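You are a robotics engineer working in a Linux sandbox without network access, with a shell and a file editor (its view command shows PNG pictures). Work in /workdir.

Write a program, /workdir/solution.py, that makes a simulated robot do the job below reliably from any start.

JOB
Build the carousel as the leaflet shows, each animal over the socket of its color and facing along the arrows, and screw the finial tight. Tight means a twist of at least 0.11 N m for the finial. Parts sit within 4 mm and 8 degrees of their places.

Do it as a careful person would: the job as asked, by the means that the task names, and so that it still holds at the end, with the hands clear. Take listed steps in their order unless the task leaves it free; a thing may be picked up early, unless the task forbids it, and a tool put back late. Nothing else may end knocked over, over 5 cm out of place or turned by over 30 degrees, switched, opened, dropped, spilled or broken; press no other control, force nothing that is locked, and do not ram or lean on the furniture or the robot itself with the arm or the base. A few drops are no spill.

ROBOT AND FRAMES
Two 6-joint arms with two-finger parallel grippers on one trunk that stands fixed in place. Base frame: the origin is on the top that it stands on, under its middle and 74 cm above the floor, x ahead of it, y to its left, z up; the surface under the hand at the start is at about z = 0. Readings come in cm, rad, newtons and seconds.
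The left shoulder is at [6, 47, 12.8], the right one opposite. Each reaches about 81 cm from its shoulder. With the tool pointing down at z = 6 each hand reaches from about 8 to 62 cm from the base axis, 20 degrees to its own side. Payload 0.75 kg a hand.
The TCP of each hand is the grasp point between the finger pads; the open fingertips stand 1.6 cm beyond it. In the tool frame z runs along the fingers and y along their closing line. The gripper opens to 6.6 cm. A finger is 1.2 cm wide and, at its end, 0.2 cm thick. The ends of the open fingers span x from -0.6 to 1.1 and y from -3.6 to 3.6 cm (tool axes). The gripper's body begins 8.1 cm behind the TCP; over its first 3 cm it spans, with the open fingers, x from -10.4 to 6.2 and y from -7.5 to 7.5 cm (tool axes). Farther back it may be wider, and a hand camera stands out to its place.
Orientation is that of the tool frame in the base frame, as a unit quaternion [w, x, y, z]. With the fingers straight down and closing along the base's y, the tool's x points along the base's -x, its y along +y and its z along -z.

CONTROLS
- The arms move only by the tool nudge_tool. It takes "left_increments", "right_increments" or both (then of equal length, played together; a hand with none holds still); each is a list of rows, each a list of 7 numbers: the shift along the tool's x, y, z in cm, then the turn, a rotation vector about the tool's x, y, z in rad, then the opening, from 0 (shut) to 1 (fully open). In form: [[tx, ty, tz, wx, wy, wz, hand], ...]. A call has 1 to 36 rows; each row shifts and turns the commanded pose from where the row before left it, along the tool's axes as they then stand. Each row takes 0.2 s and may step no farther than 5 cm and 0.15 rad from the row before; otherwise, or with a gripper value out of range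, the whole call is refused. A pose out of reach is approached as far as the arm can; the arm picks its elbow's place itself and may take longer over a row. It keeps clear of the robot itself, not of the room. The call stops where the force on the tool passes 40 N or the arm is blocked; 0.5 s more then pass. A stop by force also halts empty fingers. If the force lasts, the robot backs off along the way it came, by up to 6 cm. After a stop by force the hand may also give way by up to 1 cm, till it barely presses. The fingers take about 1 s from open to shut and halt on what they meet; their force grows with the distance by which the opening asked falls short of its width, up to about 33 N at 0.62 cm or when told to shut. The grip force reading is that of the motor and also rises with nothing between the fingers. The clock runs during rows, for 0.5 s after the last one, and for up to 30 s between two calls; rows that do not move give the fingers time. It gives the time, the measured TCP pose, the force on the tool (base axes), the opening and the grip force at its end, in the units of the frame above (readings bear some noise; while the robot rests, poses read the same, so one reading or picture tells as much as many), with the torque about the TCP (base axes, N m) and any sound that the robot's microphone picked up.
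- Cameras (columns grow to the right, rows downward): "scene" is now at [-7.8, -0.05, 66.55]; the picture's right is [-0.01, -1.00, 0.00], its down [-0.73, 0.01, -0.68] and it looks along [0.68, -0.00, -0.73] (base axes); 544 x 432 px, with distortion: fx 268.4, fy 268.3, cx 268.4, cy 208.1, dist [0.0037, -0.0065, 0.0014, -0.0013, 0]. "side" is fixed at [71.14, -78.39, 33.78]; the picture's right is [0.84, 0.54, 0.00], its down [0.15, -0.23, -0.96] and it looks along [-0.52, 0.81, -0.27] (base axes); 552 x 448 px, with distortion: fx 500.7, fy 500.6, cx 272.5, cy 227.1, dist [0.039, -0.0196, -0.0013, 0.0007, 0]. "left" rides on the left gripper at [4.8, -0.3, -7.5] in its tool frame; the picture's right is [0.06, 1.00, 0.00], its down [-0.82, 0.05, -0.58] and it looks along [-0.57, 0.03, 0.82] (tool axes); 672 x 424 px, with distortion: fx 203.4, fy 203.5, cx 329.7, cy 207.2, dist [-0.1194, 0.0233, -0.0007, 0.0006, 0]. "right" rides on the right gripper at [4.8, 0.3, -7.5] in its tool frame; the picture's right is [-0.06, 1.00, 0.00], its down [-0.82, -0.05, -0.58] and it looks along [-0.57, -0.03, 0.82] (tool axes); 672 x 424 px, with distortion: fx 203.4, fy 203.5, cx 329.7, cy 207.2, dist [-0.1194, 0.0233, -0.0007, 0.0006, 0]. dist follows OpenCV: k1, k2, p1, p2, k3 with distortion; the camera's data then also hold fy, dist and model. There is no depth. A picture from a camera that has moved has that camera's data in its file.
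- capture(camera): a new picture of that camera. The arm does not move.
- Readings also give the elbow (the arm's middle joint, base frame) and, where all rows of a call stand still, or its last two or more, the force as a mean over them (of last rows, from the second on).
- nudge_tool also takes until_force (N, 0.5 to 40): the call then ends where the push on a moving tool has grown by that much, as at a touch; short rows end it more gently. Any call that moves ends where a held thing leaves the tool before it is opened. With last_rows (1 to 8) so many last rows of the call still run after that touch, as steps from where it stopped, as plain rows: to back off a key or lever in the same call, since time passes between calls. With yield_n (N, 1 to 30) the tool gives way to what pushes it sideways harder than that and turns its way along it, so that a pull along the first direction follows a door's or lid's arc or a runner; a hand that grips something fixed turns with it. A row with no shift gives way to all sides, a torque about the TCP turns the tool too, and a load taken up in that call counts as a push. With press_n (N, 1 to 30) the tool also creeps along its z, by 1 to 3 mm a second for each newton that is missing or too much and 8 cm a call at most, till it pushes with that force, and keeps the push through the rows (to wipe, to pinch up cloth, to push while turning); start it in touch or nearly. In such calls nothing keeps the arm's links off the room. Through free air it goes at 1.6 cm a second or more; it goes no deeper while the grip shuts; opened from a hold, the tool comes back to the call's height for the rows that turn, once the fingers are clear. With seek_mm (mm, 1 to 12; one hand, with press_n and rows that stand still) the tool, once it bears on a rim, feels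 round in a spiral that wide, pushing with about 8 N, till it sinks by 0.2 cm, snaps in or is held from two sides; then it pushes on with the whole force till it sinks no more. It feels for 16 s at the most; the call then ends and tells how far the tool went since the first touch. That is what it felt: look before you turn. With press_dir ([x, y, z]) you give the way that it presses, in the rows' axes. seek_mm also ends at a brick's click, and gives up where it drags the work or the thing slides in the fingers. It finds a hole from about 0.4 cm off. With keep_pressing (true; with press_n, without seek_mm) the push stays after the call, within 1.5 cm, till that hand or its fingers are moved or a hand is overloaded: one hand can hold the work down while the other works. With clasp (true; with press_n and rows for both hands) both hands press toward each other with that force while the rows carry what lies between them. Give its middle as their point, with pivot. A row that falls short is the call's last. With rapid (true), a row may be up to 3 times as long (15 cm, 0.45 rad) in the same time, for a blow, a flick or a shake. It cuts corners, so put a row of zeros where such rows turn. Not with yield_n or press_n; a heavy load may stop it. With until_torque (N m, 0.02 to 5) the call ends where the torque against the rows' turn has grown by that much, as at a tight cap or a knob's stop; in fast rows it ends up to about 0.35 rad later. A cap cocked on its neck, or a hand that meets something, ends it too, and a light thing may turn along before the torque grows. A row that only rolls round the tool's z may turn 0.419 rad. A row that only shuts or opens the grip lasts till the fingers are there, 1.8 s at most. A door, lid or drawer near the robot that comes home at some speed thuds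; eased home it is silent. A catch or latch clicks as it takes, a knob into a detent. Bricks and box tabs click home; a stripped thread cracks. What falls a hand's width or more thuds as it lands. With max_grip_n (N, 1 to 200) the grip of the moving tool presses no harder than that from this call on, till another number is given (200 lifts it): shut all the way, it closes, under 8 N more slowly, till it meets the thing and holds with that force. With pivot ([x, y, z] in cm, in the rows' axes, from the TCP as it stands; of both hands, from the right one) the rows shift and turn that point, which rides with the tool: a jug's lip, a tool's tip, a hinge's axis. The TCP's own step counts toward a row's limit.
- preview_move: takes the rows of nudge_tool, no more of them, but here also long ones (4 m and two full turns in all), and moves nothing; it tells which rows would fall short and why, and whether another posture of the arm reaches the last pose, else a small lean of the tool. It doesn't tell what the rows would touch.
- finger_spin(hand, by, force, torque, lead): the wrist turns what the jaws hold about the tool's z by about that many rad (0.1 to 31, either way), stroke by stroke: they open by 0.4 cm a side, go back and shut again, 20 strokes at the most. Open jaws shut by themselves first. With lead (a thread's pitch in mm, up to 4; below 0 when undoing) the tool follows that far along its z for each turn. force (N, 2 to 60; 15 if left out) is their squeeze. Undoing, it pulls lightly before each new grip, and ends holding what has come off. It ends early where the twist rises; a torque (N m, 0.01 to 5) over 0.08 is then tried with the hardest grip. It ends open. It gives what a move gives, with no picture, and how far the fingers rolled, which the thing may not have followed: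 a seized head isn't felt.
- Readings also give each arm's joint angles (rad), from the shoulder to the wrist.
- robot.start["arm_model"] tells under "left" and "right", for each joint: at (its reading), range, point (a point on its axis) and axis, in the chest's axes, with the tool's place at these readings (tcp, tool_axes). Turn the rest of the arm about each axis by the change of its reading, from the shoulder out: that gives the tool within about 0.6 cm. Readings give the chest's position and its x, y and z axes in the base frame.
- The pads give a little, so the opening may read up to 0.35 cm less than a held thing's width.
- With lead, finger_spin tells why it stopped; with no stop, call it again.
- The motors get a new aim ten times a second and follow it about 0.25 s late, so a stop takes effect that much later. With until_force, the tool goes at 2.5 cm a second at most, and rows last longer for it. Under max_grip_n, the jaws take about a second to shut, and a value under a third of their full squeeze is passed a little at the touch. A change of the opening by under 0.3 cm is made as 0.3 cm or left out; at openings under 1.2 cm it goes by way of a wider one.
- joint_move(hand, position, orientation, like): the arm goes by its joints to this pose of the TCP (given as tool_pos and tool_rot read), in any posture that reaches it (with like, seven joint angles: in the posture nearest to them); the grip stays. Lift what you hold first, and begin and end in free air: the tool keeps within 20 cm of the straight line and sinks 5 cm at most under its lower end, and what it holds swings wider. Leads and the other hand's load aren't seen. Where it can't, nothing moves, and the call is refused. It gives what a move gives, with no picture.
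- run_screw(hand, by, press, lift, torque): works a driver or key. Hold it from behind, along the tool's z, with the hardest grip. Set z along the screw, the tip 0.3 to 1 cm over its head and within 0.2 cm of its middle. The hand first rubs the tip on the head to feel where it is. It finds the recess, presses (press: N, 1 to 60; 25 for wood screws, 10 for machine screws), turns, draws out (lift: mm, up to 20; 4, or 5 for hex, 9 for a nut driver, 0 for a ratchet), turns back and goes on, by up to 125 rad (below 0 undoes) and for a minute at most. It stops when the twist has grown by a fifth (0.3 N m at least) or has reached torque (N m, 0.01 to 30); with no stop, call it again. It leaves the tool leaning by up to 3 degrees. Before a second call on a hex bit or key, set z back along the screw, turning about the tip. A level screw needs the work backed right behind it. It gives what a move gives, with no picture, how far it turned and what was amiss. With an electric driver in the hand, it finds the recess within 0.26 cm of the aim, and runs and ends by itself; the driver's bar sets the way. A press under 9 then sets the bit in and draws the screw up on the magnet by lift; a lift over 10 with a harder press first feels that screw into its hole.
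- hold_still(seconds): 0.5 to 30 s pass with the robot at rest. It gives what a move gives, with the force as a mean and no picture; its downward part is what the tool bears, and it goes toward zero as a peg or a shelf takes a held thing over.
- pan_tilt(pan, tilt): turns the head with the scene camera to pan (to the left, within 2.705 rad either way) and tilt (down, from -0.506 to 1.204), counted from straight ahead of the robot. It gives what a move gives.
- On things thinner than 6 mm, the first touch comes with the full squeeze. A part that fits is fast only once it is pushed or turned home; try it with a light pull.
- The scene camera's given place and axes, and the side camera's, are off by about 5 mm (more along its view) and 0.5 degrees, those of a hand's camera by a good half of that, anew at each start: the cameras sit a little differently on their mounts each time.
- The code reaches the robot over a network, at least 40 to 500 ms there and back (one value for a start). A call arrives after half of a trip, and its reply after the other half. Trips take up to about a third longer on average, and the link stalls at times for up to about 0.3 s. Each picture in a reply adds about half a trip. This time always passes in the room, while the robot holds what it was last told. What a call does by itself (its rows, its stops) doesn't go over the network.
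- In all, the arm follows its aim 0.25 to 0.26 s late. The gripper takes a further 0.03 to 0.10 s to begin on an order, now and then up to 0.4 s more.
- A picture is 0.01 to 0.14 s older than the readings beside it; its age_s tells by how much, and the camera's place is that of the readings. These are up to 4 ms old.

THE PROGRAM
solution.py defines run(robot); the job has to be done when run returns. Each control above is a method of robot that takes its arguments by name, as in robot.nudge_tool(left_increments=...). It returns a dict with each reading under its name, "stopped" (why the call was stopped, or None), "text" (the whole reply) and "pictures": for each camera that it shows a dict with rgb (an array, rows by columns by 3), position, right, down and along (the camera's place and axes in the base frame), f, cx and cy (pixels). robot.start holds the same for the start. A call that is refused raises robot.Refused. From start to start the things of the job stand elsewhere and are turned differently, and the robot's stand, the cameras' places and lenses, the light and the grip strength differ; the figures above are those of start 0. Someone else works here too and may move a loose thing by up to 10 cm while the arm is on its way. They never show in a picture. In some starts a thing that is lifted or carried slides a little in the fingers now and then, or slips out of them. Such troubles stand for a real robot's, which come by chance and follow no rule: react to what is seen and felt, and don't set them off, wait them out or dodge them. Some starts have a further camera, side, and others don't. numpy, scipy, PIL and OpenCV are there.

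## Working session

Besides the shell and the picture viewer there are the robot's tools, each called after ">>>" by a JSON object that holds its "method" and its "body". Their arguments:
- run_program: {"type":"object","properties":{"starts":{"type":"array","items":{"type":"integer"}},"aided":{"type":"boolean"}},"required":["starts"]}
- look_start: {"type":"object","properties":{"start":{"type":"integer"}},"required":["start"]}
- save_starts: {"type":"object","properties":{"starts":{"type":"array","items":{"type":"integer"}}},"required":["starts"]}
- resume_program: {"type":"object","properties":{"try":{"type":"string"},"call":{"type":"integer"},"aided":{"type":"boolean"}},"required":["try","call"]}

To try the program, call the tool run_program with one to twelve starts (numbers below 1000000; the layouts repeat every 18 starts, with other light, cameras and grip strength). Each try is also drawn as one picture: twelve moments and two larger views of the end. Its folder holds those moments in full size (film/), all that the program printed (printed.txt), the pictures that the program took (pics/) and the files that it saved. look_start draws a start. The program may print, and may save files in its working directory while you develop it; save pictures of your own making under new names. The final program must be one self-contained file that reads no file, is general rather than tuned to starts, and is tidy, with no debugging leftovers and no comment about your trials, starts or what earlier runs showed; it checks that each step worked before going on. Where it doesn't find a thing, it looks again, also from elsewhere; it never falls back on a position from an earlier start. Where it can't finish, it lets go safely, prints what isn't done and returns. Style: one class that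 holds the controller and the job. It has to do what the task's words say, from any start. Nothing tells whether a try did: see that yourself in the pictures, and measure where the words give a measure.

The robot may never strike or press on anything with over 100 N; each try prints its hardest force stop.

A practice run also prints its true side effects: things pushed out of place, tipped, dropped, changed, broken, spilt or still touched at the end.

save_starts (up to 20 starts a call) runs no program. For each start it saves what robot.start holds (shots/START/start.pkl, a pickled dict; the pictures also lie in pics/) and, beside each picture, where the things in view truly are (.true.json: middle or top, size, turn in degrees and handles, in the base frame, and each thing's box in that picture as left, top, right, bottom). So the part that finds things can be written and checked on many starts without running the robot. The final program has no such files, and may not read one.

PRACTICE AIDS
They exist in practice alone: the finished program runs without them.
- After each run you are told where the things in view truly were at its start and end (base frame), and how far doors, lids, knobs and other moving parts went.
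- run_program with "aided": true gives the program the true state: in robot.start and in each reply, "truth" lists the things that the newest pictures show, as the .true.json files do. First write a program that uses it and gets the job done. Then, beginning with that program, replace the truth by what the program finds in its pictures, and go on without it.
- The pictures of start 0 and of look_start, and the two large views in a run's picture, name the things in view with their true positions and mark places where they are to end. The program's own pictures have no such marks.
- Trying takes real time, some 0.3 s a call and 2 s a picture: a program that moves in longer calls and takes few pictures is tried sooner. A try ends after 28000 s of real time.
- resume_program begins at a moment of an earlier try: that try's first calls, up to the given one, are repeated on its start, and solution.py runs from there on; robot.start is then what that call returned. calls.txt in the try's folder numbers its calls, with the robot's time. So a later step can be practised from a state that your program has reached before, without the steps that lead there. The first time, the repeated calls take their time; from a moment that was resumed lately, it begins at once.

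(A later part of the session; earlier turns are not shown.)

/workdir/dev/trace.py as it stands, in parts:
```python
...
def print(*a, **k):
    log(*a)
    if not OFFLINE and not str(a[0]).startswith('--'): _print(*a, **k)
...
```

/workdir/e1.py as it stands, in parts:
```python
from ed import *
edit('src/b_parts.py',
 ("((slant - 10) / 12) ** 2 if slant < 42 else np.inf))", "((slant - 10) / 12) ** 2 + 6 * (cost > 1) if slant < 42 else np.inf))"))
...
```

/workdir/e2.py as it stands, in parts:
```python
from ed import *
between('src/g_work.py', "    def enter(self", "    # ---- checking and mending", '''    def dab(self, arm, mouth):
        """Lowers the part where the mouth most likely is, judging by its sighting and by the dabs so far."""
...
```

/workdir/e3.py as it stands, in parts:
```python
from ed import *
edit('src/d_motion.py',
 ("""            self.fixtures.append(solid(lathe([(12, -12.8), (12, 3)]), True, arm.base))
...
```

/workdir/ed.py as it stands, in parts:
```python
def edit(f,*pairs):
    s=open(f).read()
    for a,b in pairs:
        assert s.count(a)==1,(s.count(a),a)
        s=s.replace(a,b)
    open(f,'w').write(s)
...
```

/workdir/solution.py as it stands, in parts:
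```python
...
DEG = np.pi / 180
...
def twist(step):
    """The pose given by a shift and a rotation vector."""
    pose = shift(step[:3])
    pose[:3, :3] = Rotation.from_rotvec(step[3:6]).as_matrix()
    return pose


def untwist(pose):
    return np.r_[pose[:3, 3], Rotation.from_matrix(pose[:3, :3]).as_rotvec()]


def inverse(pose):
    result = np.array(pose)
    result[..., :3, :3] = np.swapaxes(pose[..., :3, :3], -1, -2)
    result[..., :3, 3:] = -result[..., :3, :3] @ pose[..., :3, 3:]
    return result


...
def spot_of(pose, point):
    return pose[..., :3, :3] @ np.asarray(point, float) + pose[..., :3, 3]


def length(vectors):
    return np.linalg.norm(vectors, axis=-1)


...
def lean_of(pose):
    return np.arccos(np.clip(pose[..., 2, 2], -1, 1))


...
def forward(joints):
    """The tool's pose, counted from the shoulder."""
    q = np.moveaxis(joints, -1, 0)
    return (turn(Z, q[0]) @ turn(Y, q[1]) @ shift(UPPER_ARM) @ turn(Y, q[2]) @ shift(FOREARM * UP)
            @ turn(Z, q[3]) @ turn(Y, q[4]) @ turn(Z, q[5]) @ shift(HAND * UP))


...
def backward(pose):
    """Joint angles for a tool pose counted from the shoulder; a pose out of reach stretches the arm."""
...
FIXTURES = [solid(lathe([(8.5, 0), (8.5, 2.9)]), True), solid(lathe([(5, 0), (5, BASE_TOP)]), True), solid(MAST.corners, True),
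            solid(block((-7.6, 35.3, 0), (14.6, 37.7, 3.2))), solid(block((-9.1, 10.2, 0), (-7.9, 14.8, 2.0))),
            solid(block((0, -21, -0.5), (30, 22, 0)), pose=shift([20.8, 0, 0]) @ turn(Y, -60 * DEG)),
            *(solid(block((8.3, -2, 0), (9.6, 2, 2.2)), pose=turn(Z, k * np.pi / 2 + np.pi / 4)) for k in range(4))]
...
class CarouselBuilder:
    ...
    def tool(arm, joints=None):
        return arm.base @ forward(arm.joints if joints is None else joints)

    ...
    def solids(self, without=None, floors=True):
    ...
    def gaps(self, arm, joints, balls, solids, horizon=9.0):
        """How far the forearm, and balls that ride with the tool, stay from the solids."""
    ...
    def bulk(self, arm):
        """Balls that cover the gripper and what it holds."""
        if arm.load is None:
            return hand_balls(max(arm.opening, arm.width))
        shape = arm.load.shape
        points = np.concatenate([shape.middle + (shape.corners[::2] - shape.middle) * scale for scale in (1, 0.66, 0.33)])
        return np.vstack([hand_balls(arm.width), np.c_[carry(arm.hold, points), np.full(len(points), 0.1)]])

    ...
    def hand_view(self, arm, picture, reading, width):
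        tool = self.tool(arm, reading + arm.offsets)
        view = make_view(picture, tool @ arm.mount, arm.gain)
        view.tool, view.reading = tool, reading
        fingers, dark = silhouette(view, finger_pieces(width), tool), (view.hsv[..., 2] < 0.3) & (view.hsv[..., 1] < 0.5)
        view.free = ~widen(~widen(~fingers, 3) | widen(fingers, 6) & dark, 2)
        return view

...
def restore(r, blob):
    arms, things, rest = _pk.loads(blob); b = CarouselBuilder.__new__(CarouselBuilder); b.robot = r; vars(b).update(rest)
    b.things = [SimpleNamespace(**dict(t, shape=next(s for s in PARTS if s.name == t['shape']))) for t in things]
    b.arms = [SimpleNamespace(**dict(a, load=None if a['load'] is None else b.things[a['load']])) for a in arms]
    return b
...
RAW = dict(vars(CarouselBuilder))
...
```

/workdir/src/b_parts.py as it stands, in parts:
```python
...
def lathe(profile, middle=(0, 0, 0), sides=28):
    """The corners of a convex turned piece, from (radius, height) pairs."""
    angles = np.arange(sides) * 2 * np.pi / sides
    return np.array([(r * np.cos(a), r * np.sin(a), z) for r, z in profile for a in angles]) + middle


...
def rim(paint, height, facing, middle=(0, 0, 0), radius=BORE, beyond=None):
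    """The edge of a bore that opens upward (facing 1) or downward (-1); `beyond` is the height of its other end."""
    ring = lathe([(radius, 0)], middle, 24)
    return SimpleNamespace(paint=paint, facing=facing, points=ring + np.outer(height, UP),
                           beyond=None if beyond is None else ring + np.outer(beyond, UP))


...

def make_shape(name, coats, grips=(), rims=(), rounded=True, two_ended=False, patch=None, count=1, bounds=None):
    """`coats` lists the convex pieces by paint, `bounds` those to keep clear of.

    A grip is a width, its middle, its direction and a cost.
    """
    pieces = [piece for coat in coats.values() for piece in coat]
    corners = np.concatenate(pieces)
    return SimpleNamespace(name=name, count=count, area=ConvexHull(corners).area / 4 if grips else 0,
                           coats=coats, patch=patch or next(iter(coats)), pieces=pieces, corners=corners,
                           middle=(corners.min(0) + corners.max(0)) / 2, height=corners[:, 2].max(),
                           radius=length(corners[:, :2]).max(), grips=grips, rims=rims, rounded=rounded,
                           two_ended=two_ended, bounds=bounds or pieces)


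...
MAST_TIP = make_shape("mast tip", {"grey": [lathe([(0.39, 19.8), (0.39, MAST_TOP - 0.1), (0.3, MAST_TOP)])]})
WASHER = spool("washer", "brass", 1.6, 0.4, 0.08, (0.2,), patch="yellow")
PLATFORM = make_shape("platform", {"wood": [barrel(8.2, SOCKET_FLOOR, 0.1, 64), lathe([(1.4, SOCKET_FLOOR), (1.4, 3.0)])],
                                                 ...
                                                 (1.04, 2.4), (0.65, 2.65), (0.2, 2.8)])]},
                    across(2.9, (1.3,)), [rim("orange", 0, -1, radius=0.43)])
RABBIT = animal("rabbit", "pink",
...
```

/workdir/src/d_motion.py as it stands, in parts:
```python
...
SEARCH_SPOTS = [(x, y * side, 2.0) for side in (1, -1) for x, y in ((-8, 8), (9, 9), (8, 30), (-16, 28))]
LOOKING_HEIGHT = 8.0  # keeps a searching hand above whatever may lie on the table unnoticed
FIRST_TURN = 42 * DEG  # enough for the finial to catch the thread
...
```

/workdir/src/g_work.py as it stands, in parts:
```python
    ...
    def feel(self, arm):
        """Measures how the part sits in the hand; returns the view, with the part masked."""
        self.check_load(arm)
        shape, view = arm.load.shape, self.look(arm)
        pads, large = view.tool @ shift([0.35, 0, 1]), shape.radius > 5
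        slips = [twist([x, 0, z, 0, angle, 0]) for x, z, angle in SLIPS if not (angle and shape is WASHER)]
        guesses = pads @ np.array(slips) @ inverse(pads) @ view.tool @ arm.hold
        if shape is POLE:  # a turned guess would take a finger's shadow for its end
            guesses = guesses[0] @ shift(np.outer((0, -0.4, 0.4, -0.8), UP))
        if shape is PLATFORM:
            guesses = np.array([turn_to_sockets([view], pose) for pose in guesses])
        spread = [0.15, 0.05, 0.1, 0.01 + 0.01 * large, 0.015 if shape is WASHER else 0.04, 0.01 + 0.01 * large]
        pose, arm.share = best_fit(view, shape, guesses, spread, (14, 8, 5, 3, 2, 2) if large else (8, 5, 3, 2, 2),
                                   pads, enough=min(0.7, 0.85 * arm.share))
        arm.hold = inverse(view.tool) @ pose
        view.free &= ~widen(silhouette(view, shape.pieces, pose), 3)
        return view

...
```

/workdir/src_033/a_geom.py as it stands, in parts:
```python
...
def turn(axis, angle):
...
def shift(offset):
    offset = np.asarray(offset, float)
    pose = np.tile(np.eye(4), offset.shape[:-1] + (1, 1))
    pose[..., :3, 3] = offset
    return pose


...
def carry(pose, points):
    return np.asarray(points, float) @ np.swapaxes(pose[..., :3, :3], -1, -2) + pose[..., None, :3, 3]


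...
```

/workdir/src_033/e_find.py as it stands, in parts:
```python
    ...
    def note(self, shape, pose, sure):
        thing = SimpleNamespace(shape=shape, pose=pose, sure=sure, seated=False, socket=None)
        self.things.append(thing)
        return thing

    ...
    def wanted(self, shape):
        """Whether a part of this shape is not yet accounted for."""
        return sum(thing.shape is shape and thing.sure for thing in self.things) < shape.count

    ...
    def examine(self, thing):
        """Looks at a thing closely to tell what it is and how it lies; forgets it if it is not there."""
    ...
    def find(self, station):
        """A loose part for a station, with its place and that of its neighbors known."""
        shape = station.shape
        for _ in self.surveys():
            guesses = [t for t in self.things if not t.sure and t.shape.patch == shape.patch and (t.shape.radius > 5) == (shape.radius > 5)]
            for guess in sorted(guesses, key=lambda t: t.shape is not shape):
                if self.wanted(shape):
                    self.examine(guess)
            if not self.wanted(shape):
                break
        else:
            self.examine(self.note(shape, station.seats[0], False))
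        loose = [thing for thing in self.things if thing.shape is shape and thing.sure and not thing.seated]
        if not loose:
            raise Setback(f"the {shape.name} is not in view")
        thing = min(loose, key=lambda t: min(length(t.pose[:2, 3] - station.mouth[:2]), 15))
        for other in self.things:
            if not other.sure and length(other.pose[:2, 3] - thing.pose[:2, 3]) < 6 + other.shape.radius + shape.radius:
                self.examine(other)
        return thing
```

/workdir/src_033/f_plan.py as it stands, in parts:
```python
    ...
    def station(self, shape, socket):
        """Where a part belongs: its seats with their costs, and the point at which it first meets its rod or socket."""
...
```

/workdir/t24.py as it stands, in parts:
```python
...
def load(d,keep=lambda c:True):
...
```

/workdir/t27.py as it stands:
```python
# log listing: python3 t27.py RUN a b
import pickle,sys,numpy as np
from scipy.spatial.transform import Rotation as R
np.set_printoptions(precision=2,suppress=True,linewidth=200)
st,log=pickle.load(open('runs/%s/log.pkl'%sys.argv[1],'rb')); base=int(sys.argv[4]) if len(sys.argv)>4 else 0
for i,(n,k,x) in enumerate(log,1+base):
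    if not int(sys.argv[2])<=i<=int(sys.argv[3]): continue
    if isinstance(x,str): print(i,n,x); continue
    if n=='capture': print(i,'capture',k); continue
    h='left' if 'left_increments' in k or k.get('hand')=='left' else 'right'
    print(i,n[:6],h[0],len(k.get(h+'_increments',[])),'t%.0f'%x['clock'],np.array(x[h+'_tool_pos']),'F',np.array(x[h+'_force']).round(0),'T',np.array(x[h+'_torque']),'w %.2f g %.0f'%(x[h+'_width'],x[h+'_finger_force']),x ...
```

```bash
cd /workdir && cat > t80.py <<'E'
import glob,pickle,time,numpy as np,solution as S
from solution import *
S.OFFLINE=True
P=__import__('builtins').print
n=0
for f in sorted(glob.glob('runs/03[23]*/cases.pkl')):
    for c in pickle.load(open(f,'rb'))[1]:
        b=restore(None,c['state']); arm=next(a for a in b.arms if a.name==c['arm'])
        v=b.hand_view(arm,c['picture'],c['reading'],arm.width); b.look=lambda a:v; h0=arm.hold; s0=arm.share
        RAW['feel'](b,arm); n+=1
        d=untwist(inverse(c['hold'])@arm.hold); sh=arm.load.shape
        pos=spot_of(inverse(b.to_world)@v.tool@arm.hold,sh.middle)
        T=min(c['truth'],key=lambda o:length(np.array(o['centre'])-pos))
        tl=T.get('tilt') if length(np.array(T['centre'])-pos)<1.5 else None
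        lo,ln=lean_of(v.tool@c['hold'])/DEG,lean_of(v.tool@arm.hold)/DEG
        fold=lambda x:min(x,180-x) if sh.two_ended else x
        if length(d[3:])>0.02 or c['share']<.5 or tl is not None and abs(fold(tl)-fold(ln))>6: P(c['run'],c['call'],sh.name,'prev %.2f old %.2f new %.2f'%(s0,c['share'],arm.share),'lean old %.0f new %.0f true'%(lo,ln),tl,'w %.2f'%arm.width)
P(n)
E
python3 t80.py
```

```text
032_start36 317 pole prev 1.00 old 0.68 new 0.57 lean old 10 new 1 true 2 w 0.67
032_start38 490 short bead prev 0.71 old 0.45 new 0.45 lean old 3 new 3 true 2 w 1.78
032_start39 69 washer prev 0.58 old 0.41 new 0.41 lean old 0 new 0 true 1 w 2.95
032_start39 306 pole prev 0.86 old 0.60 new 0.77 lean old 1 new 2 true 2 w 0.65
032_start40 358 short bead prev 0.67 old 0.45 new 0.45 lean old 3 new 3 true 4 w 1.77
032_start41 385 short bead prev 0.62 old 0.43 new 0.43 lean old 3 new 3 true 3 w 1.66
032_start42 467 short bead prev 0.66 old 0.47 new 0.47 lean old 3 new 3 true 2 w 1.76
032_start42 504 short bead prev 0.67 old 0.49 new 0.49 lean old 2 new 2 true 3 w 1.73
032_start42 602 rabbit prev 0.50 old 0.37 new 0.37 lean old 2 new 2 true 5 w 1.52
032_start44 942 rabbit prev 1.00 old 0.46 new 0.46 lean old 1 new 1 true 0 w 1.54
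032_start45 311 pole prev 0.79 old 0.66 new 0.77 lean old 1 new 3 true 1 w 0.67
032_start45 860 finial prev 1.00 old 0.68 new 0.77 lean old 72 new 23 true None w 2.79
032_start47 59 washer prev 0.71 old 0.48 new 0.48 lean old 1 new 1 true 1 w 2.88
032_start47 83 washer prev 0.45 old 0.35 new 0.35 lean old 2 new 2 true 2 w 2.86
032_start47 483 short bead prev 0.66 old 0.47 new 0.47 lean old 2 new 2 true 2 w 1.66
032_start48 481 short bead prev 0.77 old 0.46 new 0.46 lean old 2 new 2 true 2 w 1.71
032_start48 629 duck prev 1.00 old 0.21 new 0.21 lean old 28 new 28 true 13 w 1.51
032_start51 67 washer prev 0.62 old 0.28 new 0.28 lean old 3 new 3 true 3 w 2.87
032_start51 412 short bead prev 0.67 old 0.50 new 0.50 lean old 2 new 2 true 3 w 1.65
032_start51 591 long bead prev 0.55 old 0.46 new 0.46 lean old 1 new 1 true 3 w 1.68
032_start51 836 whale prev 0.66 old 0.43 new 0.43 lean old 0 new 0 true 16 w 4.62
032_start53 591 short bead prev 0.74 old 0.45 new 0.45 lean old 3 new 3 true 3 w 1.80
033_start54 85 washer prev 0.61 old 0.45 new 0.45 lean old 2 new 2 true 2 w 2.86
033_start54 437 short bead prev 0.70 old 0.46 new 0.46 lean old 2 new 2 true 2 w 1.78
033_start54 698 snail prev 0.67 old 0.43 new 0.43 lean old 0 new 0 true None w 1.51
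033_start54 709 snail prev 0.43 old 0.33 new 0.33 lean old 2 new 2 true None w 1.51
033_start55 64 washer prev 0.76 old 0.63 new 0.63 lean old 0 new 0 true 7 w 2.86
033_start55 82 washer prev 0.59 old 0.27 new 0.27 lean old 3 new 3 true 4 w 2.86
033_start55 399 short bead prev 0.73 old 0.49 new 0.49 lean old 2 new 2 true 178 w 1.66
033_start55 699 rabbit prev 1.00 old 0.41 new 0.41 lean old 1 new 1 true 0 w 1.53
033_start57 60 washer prev 0.84 old 0.39 new 0.39 lean old 1 new 1 true 2 w 2.86
033_start57 82 washer prev 0.39 old 0.17 new 0.17 lean old 3 new 3 true 4 w 2.86
033_start57 400 short bead prev 0.76 old 0.42 new 0.42 lean old 16 new 16 true 4 w 1.68
033_start57 443 short bead prev 0.69 old 0.50 new 0.50 lean old 3 new 3 true 2 w 1.79
033_start61 421 short bead prev 0.71 old 0.46 new 0.46 lean old 3 new 3 true 4 w 1.79
033_start61 442 short bead prev 1.00 old 0.41 new 0.41 lean old 0 new 0 true 5 w 1.67
033_start61 495 short bead prev 0.76 old 0.40 new 0.40 lean old 1 new 1 true 2 w 1.67
033_start63 66 washer prev 0.71 old 0.47 new 0.47 lean old 2 new 2 true 2 w 2.88
033_start63 513 short bead prev 0.69 old 0.42 new 0.70 lean old 19 new 45 true 46 w 1.66
033_start63 526 short bead prev 0.57 old 0.45 new 0.65 lean old 2 new 59 true 59 w 1.66
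033_start64 57 washer prev 0.75 old 0.34 new 0.34 lean old 1 new 1 true 1 w 2.87
033_start64 99 washer prev 0.34 old 0.25 new 0.25 lean old 0 new 0 true 2 w 2.84
033_start64 112 washer prev 0.25 old 0.17 new 0.17 lean old 2 new 2 true 2 w 2.84
033_start66 452 short bead prev 0.65 old 0.50 new 0.50 lean old 9 new 9 true 3 w 1.79
033_start66 478 short bead prev 0.69 old 0.43 new 0.43 lean old 1 new 1 true 3 w 1.79
033_start66 653 snail prev 0.58 old 0.38 new 0.38 lean old 1 new 1 true None w 1.53
033_start66 781 crown ring prev 0.81 old 0.65 new 0.65 lean old 9 new 9 true 2 w 2.52
033_start67 56 washer prev 0.81 old 0.48 new 0.48 lean old 1 new 1 true 0 w 2.94
033_start67 85 washer prev 0.52 old 0.38 new 0.38 lean old 2 new 2 true 1 w 2.87
033_start67 501 long bead prev 0.66 old 0.49 new 0.49 lean old 2 new 2 true None w 1.67
033_start68 71 washer prev 0.72 old 0.57 new 0.57 lean old 1 new 1 true 10 w 2.88
033_start68 85 washer prev 0.69 old 0.47 new 0.47 lean old 2 new 2 true 9 w 2.88
033_start68 543 short bead prev 0.70 old 0.46 new 0.46 lean old 2 new 2 true 3 w 1.67
033_start68 632 long bead prev 0.62 old 0.43 new 0.43 lean old 2 new 2 true 2 w 1.76
033_start69 73 washer prev 0.57 old 0.15 new 0.15 lean old 4 new 4 true 4 w 2.86
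033_start69 371 short bead prev 0.74 old 0.47 new 0.47 lean old 2 new 2 true 3 w 1.67
033_start69 403 short bead prev 0.72 old 0.50 new 0.50 lean old 3 new 3 true 3 w 1.78
033_start70 384 short bead prev 0.62 old 0.49 new 0.49 lean old 2 new 2 true 3 w 1.78
247
```

```bash
cd /workdir && python3 - <<'E'
from ed import *
edit('src/b_parts.py',
('''two_ended=False, patch=None, count=1, bounds=None):
    """`coats` lists the convex pieces by paint, `bounds` those to keep clear of.

    A grip is a width, its middle, its direction and a cost.
''','''two_ended=False, patch=None, count=1, bounds=None, swing=1.2):
    """`coats` lists the convex pieces by paint, `bounds` those to keep clear of.

    A grip is a width, its middle, its direction and a cost. `swing` is the largest turn between the pads
    that a picture can tell reliably.
'''),
("two_ended=two_ended, bounds=bounds or pieces)","two_ended=two_ended, bounds=bounds or pieces, swing=swing)"),
('''(0.2,), patch="yellow")''','''(0.2,), patch="yellow", swing=0)'''),
('''[rim("orange", 0, -1, radius=0.43)])''','''[rim("orange", 0, -1, radius=0.43)], swing=0.4)'''))
edit('src/g_work.py',("if not (angle and shape is WASHER)]","if abs(angle) <= shape.swing]"))
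edit('src/e_find.py',("""            self.examine(self.note(shape, station.seats[0], False))
""","""            for pose in (station.seats[0], *DECK_SPOTS):
                if self.wanted(shape):
                    self.examine(self.note(shape, pose, False))
"""))
edit('src/d_motion.py',("LOOKING_HEIGHT =","""DECK_SPOTS = shift(carry(turn(Z, np.pi / 4), lathe([(4.8, 4.6)], sides=4)))  # where a part that has fallen on the platform is sought
LOOKING_HEIGHT ="""))
E
python3 build.py dev/e20.py 033_start63 543; head -c 300 runs/033_start63/calls.txt; sed -n '541,546p' runs/033_start63/calls.txt | cut -c1-120
```

```text
1 0.9 s joint_move
2 7.6 s nudge_tool
3 8.7 s joint_move
4 11.9 s nudge_tool
5 13.3 s pan_tilt
6 13.7 s capture
7 15.8 s nudge_tool
8 16.2 s capture
9 19.8 s nudge_tool
10 20.2 s capture
11 23.5 s nudge_tool
12 23.9 s capture
13 27.4 s nudge_tool
14 27.7 s capture
15 30.8 s nudge_tool
16 31.2 s capt541 1056.1 s nudge_tool
542 1056.4 s capture
543 1058.2 s nudge_tool
544 1058.6 s capture
545 1059.9 s nudge_tool
546 1063.6 s nudge_tool
```

>>> {"method": "resume_program", "body": {"try": "033_start63", "call": 543, "aided": true}}

```text
start 63: the program ran to its end; ended at 2748 s after 766 calls; force stops 0; side effects: none; picture: runs/034_start63/film.png
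truly, at the start (base frame, cm): brass washer middle [21.0, 12.0, 2.2], turned -90.0 degrees; carousel platform middle [38.5, 21.5, 2.7], turned -70.0 degrees; column drum middle [46.9, -7.2, 3.0], turned 162.0 degrees; column drum middle [44.1, 5.4, 3.0], turned -90.0 degrees; striped canopy middle [38.5, -22.5, 3.3], turned -90.0 degrees; crown ring middle [46.4, -40.3, 1.8], turned 48.0 degrees; carousel pole middle [24.0, 36.0, 5.8], turned -90.0 degrees; short bead middle [15.1, -9.9, 0.6], turned -91.0 degrees; wooden duck middle [28.6, -38.3, 3.1], turned -117.0 degrees; carousel pole middle [30.0, 36.0, 5.8], turned -90.0 degrees; long bead middle [17.7, -5.7, 2.6], turned -118.0 degrees; wooden whale middle [15.2, 1.8, 1.6], turned -52.0 degrees; carousel pole middle [36.0, 36.0, 5.8], turned -90.0 degrees; short bead middle [40.9, -33.9, 1.8], turned 91.0 degrees; wooden rabbit middle [21.7, 32.0, 3.2], turned 16.0 degrees; carousel pole middle [42.0, 36.0, 5.8], turned -90.0 degrees
truly, at the end (base frame, cm): 
Setback: the pole does not show in its place
Setback: the pole is no longer where it was
Setback: the pole does not show in its place
Setback: the pole is not in view
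Setback: the pole is no longer where it was
Setback: the pole does not go in
Setback: the pole does not go in
Setback: the pole does not go in
Setback: the pole does not go in
Setback: the pole does not go in
Setback: the pole does not go in
Setback: something is in the way of the left hand
Setback: something is in the way of the left hand
Setback: the pole does not go in
Not done: the pole at the pink socket
Not done: the short bead at the pink socket
Not done: the long bead at the green socket
Not done: the long bead at the blue socket
Not done: the rabbit at the pink socket
Not done: the duck at the yellow socket
Not done: the snail at the green socket
Not done: the whale at the blue socket
Not done: the canopy
Not done: the crown ring
Not done: the finial
Not done: screwing the finial tight
calls 766 clock 2747.8 cpu 65
```

```bash
cd /workdir; head -90 runs/034_start63/trace.txt | cut -c1-220
```

```text
-- short bead pink call 543 t 1058.2
 sweep 549
 sweep 551
 examine 557 short bead -> None [4.6 -3.0 1.2] lean 0
 sweep 559
 sweep 561
 sweep 564
 sweep 566
 examine 572 short bead -> None [4.7 2.9 1.2] lean 0
 sweep 574
 sweep 576
  anchor 583  
 examine 585 short bead -> None [-0.1 -5.8 6.0] lean 0
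  anchor 588  
 examine 592 short bead -> short bead [3.7 -0.1 4.9] lean 0
 plan right cost 5.0 w 1.9 tilt 22 at [3.7 -0.1 4.9] lean 0 
  feel 603 [-3.6 0.6 -0.4 -0.1 2.4 -0.0] sh 0.47 w 1.69
-- short bead pink call 603 t 1187.8
  feel 605 [-0.1 0.1 0.3 -0.0 -0.4 -0.0] sh 0.41 w 1.69
  platform [176.9 2.2 -0.2] 
  mouth [-3.1 1.0 0.0] sh 0.01
  platform [176.9 2.2 -0.2] 
  verify pole [1.0 0.3 1.3 0.0 0.2 0.0] sh 0.05 cov [0.76 0.17]
  platform [176.9 2.2 -0.2] 
  verify pole [0.2 -1.1 1.4 -0.8 -0.9 -0.1] sh 0.33 cov [0.76 0.84]
 examine 618 pole -> pole [-0.2 -6.6 6.0] lean 10
Setback: the pole does not show in its place
-- pole pink call 621 t 1239.4
  feel 624 [-0.3 0.0 0.1 0.0 1.3 -0.0] sh 0.54 w 1.68
  release 627 [-20.60 -12.30 0.06] F [-3 -0 9]
 examine 633 short bead -> short bead [-20.7 -12.1 0.1] lean 0
-- pole pink call 633 t 1265.4
 examine 642 whale -> None [-1.2 0.8 1.2] lean 0
 plan right cost 0.9 w 0.8 tilt 45 at [-0.2 -6.6 6.0] lean 10 
Setback: the pole is no longer where it was
-- pole pink call 646 t 1311.2
 examine 655 pole -> pole [-0.4 -7.5 5.3] lean 6
 plan right cost 1.0 w 0.8 tilt 45 at [-0.4 -7.5 5.3] lean 6 
  feel 667 [-3.2 0.0 6.0 0.2 -1.9 0.2] sh 0.78 w 0.68
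-- pole pink call 667 t 1350.8
  feel 669 [0.1 -0.1 0.0 0.1 -0.0 0.1] sh 0.84 w 0.68
  platform [176.9 2.2 -0.2] 
  mouth [0.0 0.0 0.0] sh 0.00
  feel 672 [-0.0 0.0 0.0 -0.0 0.1 -0.0] sh 0.80 w 0.68
  feel 684 [-0.0 -0.0 -0.0 -0.1 0.0 -0.1] sh 0.90 w 0.68
  enter True [3.8 -0.8 -7.3] [3.3 -0.7 -11.5]
  release 685 [0.01 -5.93 4.60] F [6 5 -2]
  platform [176.9 2.2 -0.2] 
  verify pole [-1.1 0.6 -0.9 -0.4 -0.4 0.1] sh 0.32 cov [0.53 0.57]
  platform [176.9 2.2 -0.2] 
  verify pole [-0.1 2.4 0.0 0.1 0.0 0.1] sh 0.25 cov [0.76 0.38]
  platform [176.9 2.2 -0.2] 
  verify pole [0.0 0.0 0.0 0.0 0.0 0.0] sh 0.00 cov [0.72 0.00]
 examine 698 pole -> None [-0.1 -5.8 4.6] lean 0
Setback: the pole does not show in its place
-- pole pink call 699 t 1395.5
 examine 706 pole -> None [7.1 3.2 1.6] lean 90
 examine 712 pole -> None [2.6 -8.4 1.6] lean 90
 examine 718 pole -> None [19.6 -4.9 1.6] lean 90
  anchor 719  
 examine 729 pole -> None [2.4 -8.3 1.6] lean 90
 examine 735 pole -> None [10.2 -5.6 1.6] lean 90
 examine 741 pole -> None [7.2 3.0 1.6] lean 90
 sweep 744
 sweep 746
 examine 753 pole -> None [7.0 -8.5 1.6] lean 90
 sweep 756
 sweep 758
 sweep 761
 examine 767 pole -> None [3.1 -3.8 1.6] lean 90
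 sweep 769
 sweep 771
 sweep 773
 examine 779 pole -> None [-0.1 -5.8 4.6] lean 0
 examine 785 pole -> None [3.4 3.4 4.6] lean 0
 examine 791 pole -> None [-3.4 3.4 4.6] lean 0
 examine 799 pole -> None [-3.4 -3.4 4.6] lean 0
 examine 805 pole -> None [3.4 -3.4 4.6] lean 0
Setback: the pole is not in view
-- pole pink call 806 t 1659.2
 examine 813 pole -> None [3.2 -8.5 1.6] lean 90
 examine 819 pole -> None [5.9 3.8 1.6] lean 90
 examine 825 pole -> None [10.8 -4.8 1.6] lean 90
 examine 834 pole -> None [4.3 1.7 1.6] lean 90
 examine 841 pole -> None [10.8 -9.4 1.6] lean 90
  anchor 844  
 examine 848 pole -> None [11.0 -4.7 1.6] lean 90
  anchor 850  
 sweep 852
 examine 859 pole -> None [-0.9 -5.1 1.6] lean 90
```

View /workdir/runs/034_start63/film.png

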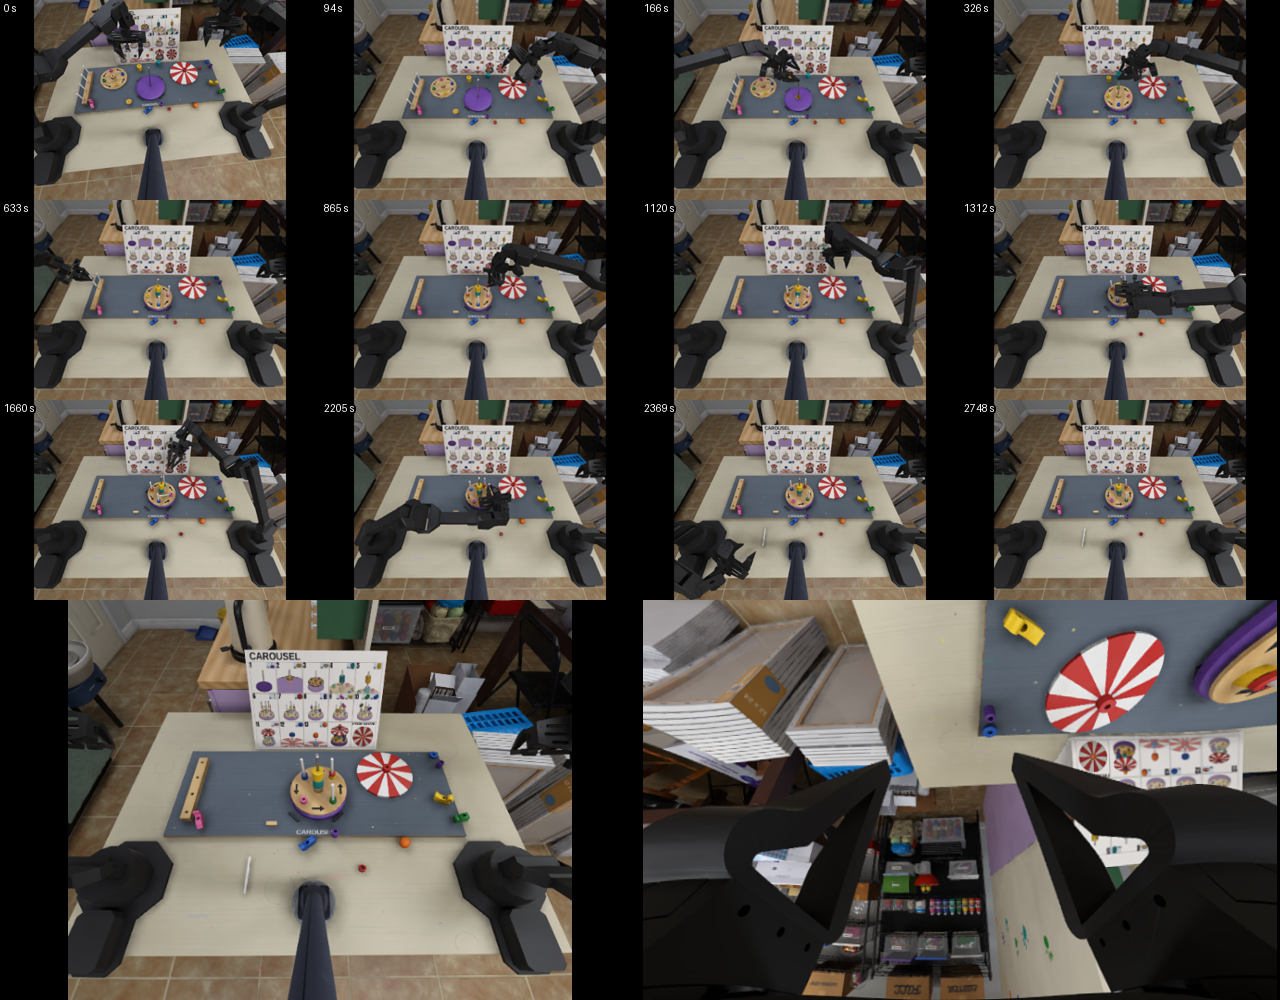

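```bash
cd /workdir && python3 t27.py 034_start63 583 606 543 | cut -c1-150; python3 - <<'E'
import pickle,numpy as np
st,log=pickle.load(open('runs/034_start63/log.pkl','rb'))
last=None
for i,(n,k,x) in enumerate(log,544):
    if isinstance(x,str) or i>720: continue
    t=x.get('truth')
    if t and n=='capture':
        P=[(o['centre'],o['yaw'],o['tilt']) for o in t if 'platform' in o['name']]
        if P!=last: print(i,k.get('camera'),P)
        last=P
E
```

```text
583 joint_ r 0 t1140 [ 27.83 -10.16  12.04] F [-2. -4. -0.] T [ 0.21 -0.07 -0.04] w 6.57 g 0   
584 nudge_ r 31 t1147 [35.65 -8.31 12.75] F [1. 1. 3.] T [0.03 0.19 0.03] w 6.57 g 0   
585 capture {'camera': 'right'}
586 nudge_ r 26 t1154 [35.77 -1.09 12.44] F [ 1. -1.  3.] T [-0.13  0.02  0.09] w 6.57 g 0   
587 capture {'camera': 'right'}
588 joint_ r 0 t1156 [35.77 -1.11 12.23] F [-8. -8. -1.] T [ 0.17 -0.09 -0.11] w 6.57 g 0   
589 nudge_ r 21 t1161 [24.73  5.11 13.87] F [1. 8. 2.] T [-0.15 -0.12 -0.12] w 6.57 g 0   
590 capture {'camera': 'right'}
591 nudge_ r 29 t1169 [30.35  2.84 12.66] F [1. 4. 2.] T [-0.13  0.07 -0.01] w 6.57 g 0   
592 capture {'camera': 'right'}
593 nudge_ r 18 t1176 [33.82 -1.34 11.76] F [ 8. 10.  2.] T [-0.08  0.18  0.03] w 4.47 g 0   
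594 capture {'camera': 'right'}
595 nudge_ r 3 t1178 [33.84 -0.9   7.87] F [ 2. -1.  2.] T [-0.18  0.02  0.05] w 3.17 g 0   
596 nudge_ r 2 t1179 [33.63 -1.36  7.87] F [ 9. 13. -0.] T [-0.12  0.1   0.05] w 3.17 g 0   
597 nudge_ r 2 t1180 [33.85 -0.76  8.51] F [ 2.  3. -3.] T [-0.17  0.06  0.09] w 3.17 g 0   
598 nudge_ r 2 t1182 [33.84 -0.98  8.76] F [-8. -9. -1.] T [ 0.14 -0.03 -0.11] w 3.17 g 0   
599 nudge_ r 1 t1183 [33.82 -0.85  8.24] F [1. 0. 2.] T [-0.19  0.03  0.08] w 3.17 g 0   
600 nudge_ r 3 t1184 [33.91 -1.    6.24] F [1. 2. 5.] T [-0.07  0.15  0.03] w 3.17 g 0   
601 nudge_ r 2 t1186 [33.91 -1.    6.05] F [5. 5. 5.] T [-0.11 -0.01  0.05] w 1.69 g 25   
602 nudge_ r 5 t1188 [33.91 -1.14 11.  ] F [ 2.  2. -4.] T [ 0.19 -0.02 -0.03] w 1.69 g 25   
603 capture {'camera': 'right'}
604 nudge_ r 33 t1196 [26.99 -7.17 17.28] F [ 4. 10.  2.] T [-0.09  0.1  -0.02] w 1.69 g 25   
605 capture {'camera': 'right'}
606 nudge_ r 26 t1203 [ 27.55 -46.95  26.  ] F [4. 0. 2.] T [-0.07 -0.16  0.  ] w 1.69 g 25   
544 scene [([29.7, -0.4, 5.3], 177.0, 0)]
603 right [([29.6, -0.4, 5.3], 172.0, 0)]
605 right [([28.0, -4.5, 9.6], 163.0, 39)]
608 left [([31.5, -2.6, 5.8], 149.0, 3)]
```

```bash
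cd /workdir && python3 t75.py 034_start63 60 2>&1 | tail -50; sed -n 1,3p runs/034_start63/calls.txt; ls runs/034_start63/pics | head -3
```

```text
Traceback (most recent call last):
  File "/workdir/t75.py", line 19, in <module>
    print(out['best'],out['level'])
          ~~~^^^^^^^^
KeyError: 'best'
1 0.9 s joint_move
2 7.6 s nudge_tool
3 8.7 s joint_move
1000_left.json
1000_left.png
1002_left.json
```

```bash
cd /workdir && ls runs/034_start63/pics/*.png | sort -t/ -k4 -n | head -5; python3 - <<'E'
import pickle,numpy as np
M=pickle.load(open('runs/034_start63/marks.pkl','rb')); print(sorted(M)[:5])
st,log=pickle.load(open('runs/034_start63/log.pkl','rb'))
from solution import *
import builtins; P=builtins.print
b=restore(None,M[603]); arm=b.arms[1]
rows=log[604-544][1]['right_increments']
pose=forward(arm.command); qs=[]
for r in rows:
    pose=pose@twist(np.array(r[:6])); qs.append(backward(pose))
qs=np.array(qs); qs=qs+(arm.joints-arm.command)
balls=b.bulk(arm); sol=b.solids(arm.load)
for q in [arm.joints,*qs]:
    g=b.gaps(arm,q,balls,sol); gm=b.gaps(arm,q,balls,[FIXTURES[2]])
    P(q,b.tool(arm,q)[:3,3],'%.2f'%g.min(),balls[min(g.argmin(),len(balls)-1)],'mast %.2f'%gm.min(),balls[min(gm.argmin(),len(balls)-1)])
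E
```

```text
runs/034_start63/pics/598_scene.png
runs/034_start63/pics/601_scene.png
runs/034_start63/pics/603_left.png
runs/034_start63/pics/605_left.png
runs/034_start63/pics/607_left.png
[543, 603, 621, 633, 646]Traceback (most recent call last):
  File "<stdin>", line 7, in <module>
TypeError: 'function' object is not subscriptable
```

```bash
cd /workdir && cat > t81.py <<'E'
from solution import *
import pickle
M=pickle.load(open('runs/034_start63/marks.pkl','rb'))
st,LG=pickle.load(open('runs/034_start63/log.pkl','rb'))
import builtins; P=builtins.print
b=restore(None,M[603]); arm=b.arms[1]
rows=LG[604-544][1]['right_increments']
pose=forward(arm.command); qs=[]
for r in rows:
    pose=pose@twist(np.array(r[:6])); qs.append(backward(pose))
qs=np.array(qs); qs=qs+(arm.joints-arm.command)
balls=b.bulk(arm); sol=b.solids(arm.load)
for q in [arm.joints,*qs]:
    g=b.gaps(arm,q,balls,sol); gm=b.gaps(arm,q,balls,[FIXTURES[2]])
    P(q,b.tool(arm,q)[:3,3],'%.2f'%g.min(),balls[min(g.argmin(),len(balls)-1)],'mast %.2f'%gm.min(),balls[min(gm.argmin(),len(balls)-1)])
P(LG[604-544][2]['right_joint angles'],LG[604-544][2]['text'][-300:])
E
python3 t81.py
```

```text
[0.89 0.72 0.9  0.38 1.56 1.47] [ 4.46 -0.69 11.47] -0.50 [-0.68  1.35 -1.2   0.31] mast 0.98 [ 4.8 -0.4 -7.7  1.6]
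[0.89 0.73 0.82 0.38 1.64 1.5 ] [ 4.48 -0.68 13.06] -0.23 [-0.68  1.35 -1.2   0.31] mast 1.59 [ 4.8 -0.4 -7.7  1.6]
[0.89 0.74 0.75 0.39 1.7  1.51] [ 4.22 -0.51 15.09] 0.77 [-0.89  0.47  1.3   0.1 ] mast 2.15 [ 0.8  -0.96  1.48  0.11]
[0.91 0.7  0.79 0.36 1.68 1.38] [ 3.88 -0.56 15.54] 0.94 [ 0.8  -0.96  1.48  0.11] mast 1.97 [ 0.8  -0.96  1.48  0.11]
[0.92 0.68 0.82 0.34 1.66 1.25] [ 3.63 -0.63 15.55] 0.78 [ 0.71 -0.35  1.89  0.1 ] mast 1.85 [1.04 0.06 1.26 0.1 ]
[0.93 0.66 0.85 0.32 1.64 1.11] [ 3.37 -0.72 15.56] 0.54 [0.8  0.06 1.92 0.1 ] mast 1.59 [1.04 0.06 1.26 0.1 ]
[0.94 0.64 0.88 0.3  1.62 0.98] [ 3.12 -0.83 15.57] 0.34 [0.8  0.06 1.92 0.1 ] mast 1.39 [1.04 0.06 1.26 0.1 ]
[0.95 0.62 0.91 0.28 1.6  0.85] [ 2.87 -0.95 15.59] 0.15 [0.72 0.47 1.88 0.1 ] mast 1.09 [ 1.51  2.07 -4.2   0.66]
[0.96 0.6  0.94 0.26 1.58 0.72] [ 2.62 -1.09 15.6 ] -0.04 [0.72 0.47 1.88 0.1 ] mast 0.50 [ 1.51  2.07 -4.2   0.66]
[0.97 0.58 0.97 0.23 1.56 0.59] [ 2.38 -1.24 15.62] -0.14 [0.72 0.47 1.88 0.1 ] mast 0.09 [ 1.51  2.07 -4.2   0.66]
[0.98 0.57 1.   0.21 1.54 0.47] [ 2.13 -1.41 15.64] -0.14 [0.72 0.47 1.88 0.1 ] mast 0.07 [ 1.51  2.07 -4.2   0.66]
[0.99 0.55 1.03 0.19 1.52 0.34] [ 1.89 -1.58 15.66] -0.15 [0.24 0.61 1.98 0.1 ] mast 0.15 [ 0.57  2.07 -4.2   0.66]
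[1.   0.53 1.06 0.17 1.5  0.21] [ 1.65 -1.77 15.69] -0.13 [-0.03  0.74  1.88  0.1 ] mast 0.10 [-0.36  2.07 -4.2   0.66]
[1.01 0.51 1.09 0.15 1.48 0.08] [ 1.42 -1.97 15.71] -0.12 [-0.03  0.74  1.88  0.1 ] mast -0.05 [-1.3   2.07 -4.2   0.66]
[ 1.02  0.49  1.12  0.13  1.46 -0.04] [ 1.18 -2.18 15.74] -0.36 [-1.3   2.07 -4.2   0.66] mast -0.36 [-1.3   2.07 -4.2   0.66]
[ 1.03  0.47  1.15  0.11  1.44 -0.17] [ 0.95 -2.39 15.77] -0.04 [-1.3   2.07 -4.2   0.66] mast -0.04 [-1.3   2.07 -4.2   0.66]
[ 1.04  0.45  1.17  0.09  1.42 -0.29] [ 0.72 -2.62 15.8 ] 0.22 [-0.58  0.61  1.68  0.1 ] mast 0.58 [-1.3   2.07 -4.2   0.66]
[ 1.05  0.43  1.2   0.07  1.4  -0.42] [ 0.49 -2.85 15.83] 0.39 [-0.77  0.36  1.61  0.1 ] mast 1.25 [-0.89  0.47  1.3   0.1 ]
[ 1.06  0.41  1.23  0.05  1.38 -0.54] [ 0.26 -3.09 15.87] 0.60 [-0.83  0.06  1.59  0.1 ] mast 1.47 [-0.98  0.06  1.27  0.1 ]
[ 1.07  0.39  1.26  0.03  1.36 -0.67] [ 0.04 -3.33 15.9 ] 0.83 [-0.83  0.06  1.59  0.1 ] mast 1.73 [-0.98  0.06  1.27  0.1 ]
[ 1.08  0.37  1.29  0.01  1.34 -0.79] [-0.19 -3.58 15.94] 1.07 [-0.77 -0.24  1.61  0.1 ] mast 1.50 [-1.3  -2.07 -4.2   0.66]
[ 1.09  0.36  1.32 -0.01  1.32 -0.91] [-0.41 -3.84 15.97] 0.91 [0.8  0.96 1.48 0.11] mast 1.35 [-1.3  -2.07 -4.2   0.66]
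[ 1.1   0.34  1.35 -0.03  1.3  -1.03] [-0.64 -4.1  16.01] 0.69 [0.72 0.47 1.88 0.1 ] mast 1.38 [-1.3  -2.07 -4.2   0.66]
[ 1.11  0.32  1.37 -0.05  1.29 -1.16] [-0.86 -4.36 16.05] 0.52 [0.72 0.47 1.88 0.1 ] mast 1.60 [-1.3  -2.07 -4.2   0.66]
[ 1.11  0.3   1.4  -0.07  1.27 -1.28] [-1.08 -4.63 16.09] 0.42 [0.72 0.47 1.88 0.1 ] mast 1.99 [-1.3  -2.07 -4.2   0.66]
[ 1.12  0.28  1.43 -0.09  1.25 -1.4 ] [-1.3  -4.9  16.12] 0.42 [0.72 0.47 1.88 0.1 ] mast 2.50 [-1.3  -2.07 -4.2   0.66]
[ 1.13  0.26  1.46 -0.11  1.23 -1.52] [-1.52 -5.17 16.16] 0.48 [0.72 0.47 1.88 0.1 ] mast 3.03 [-0.36 -2.07 -4.2   0.66]
[ 1.14  0.25  1.49 -0.13  1.21 -1.64] [-1.75 -5.44 16.2 ] 0.58 [0.8  0.06 1.92 0.1 ] mast 3.43 [ 0.57 -2.07 -4.2   0.66]
[ 1.15  0.23  1.51 -0.15  1.19 -1.76] [-1.97 -5.72 16.23] 0.68 [0.8  0.06 1.92 0.1 ] mast 3.68 [ 1.51 -2.07 -4.2   0.66]
[ 1.16  0.21  1.54 -0.17  1.17 -1.88] [-2.2  -6.   16.27] 0.82 [0.8  0.06 1.92 0.1 ] mast 3.89 [ 1.51 -2.07 -4.2   0.66]
[ 1.17  0.19  1.57 -0.19  1.16 -2.  ] [-2.42 -6.27 16.3 ] 1.00 [0.8  0.06 1.92 0.1 ] mast 4.20 [ 1.51 -2.07 -4.2   0.66]
[ 1.18  0.17  1.6  -0.21  1.14 -2.12] [-2.65 -6.55 16.33] 1.21 [0.8  0.06 1.92 0.1 ] mast 4.60 [ 1.51 -2.07 -4.2   0.66]
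[ 1.19  0.16  1.62 -0.23  1.12 -2.23] [-2.88 -6.83 16.36] 1.45 [0.8  0.06 1.92 0.1 ] mast 4.80 [  0.    0.  -13.    4.2]
[ 1.2   0.14  1.65 -0.25  1.1  -2.35] [-3.11 -7.11 16.38] 1.71 [0.8  0.06 1.92 0.1 ] mast 4.80 [  0.    0.  -13.    4.2]
[1.194, 0.141, 0.0, 1.621, -0.271, 1.122, -2.379] 
right_joint angles: [1.194, 0.141, 0.0, 1.621, -0.271, 1.122, -2.379]
right_elbow: [9.73, -37.59, 41.7]
right joints allow a turn about the tool's z of: [5.411, -0.524]
chest position: [-0.02, -0.02, 12.79]
chest axes: [[1.0, 0.0, 0.0], [0.0, 1.0, 0.0], [0.0, 0.0, 1.0]]
head pan, tilt: [0.0, 1.002]
```

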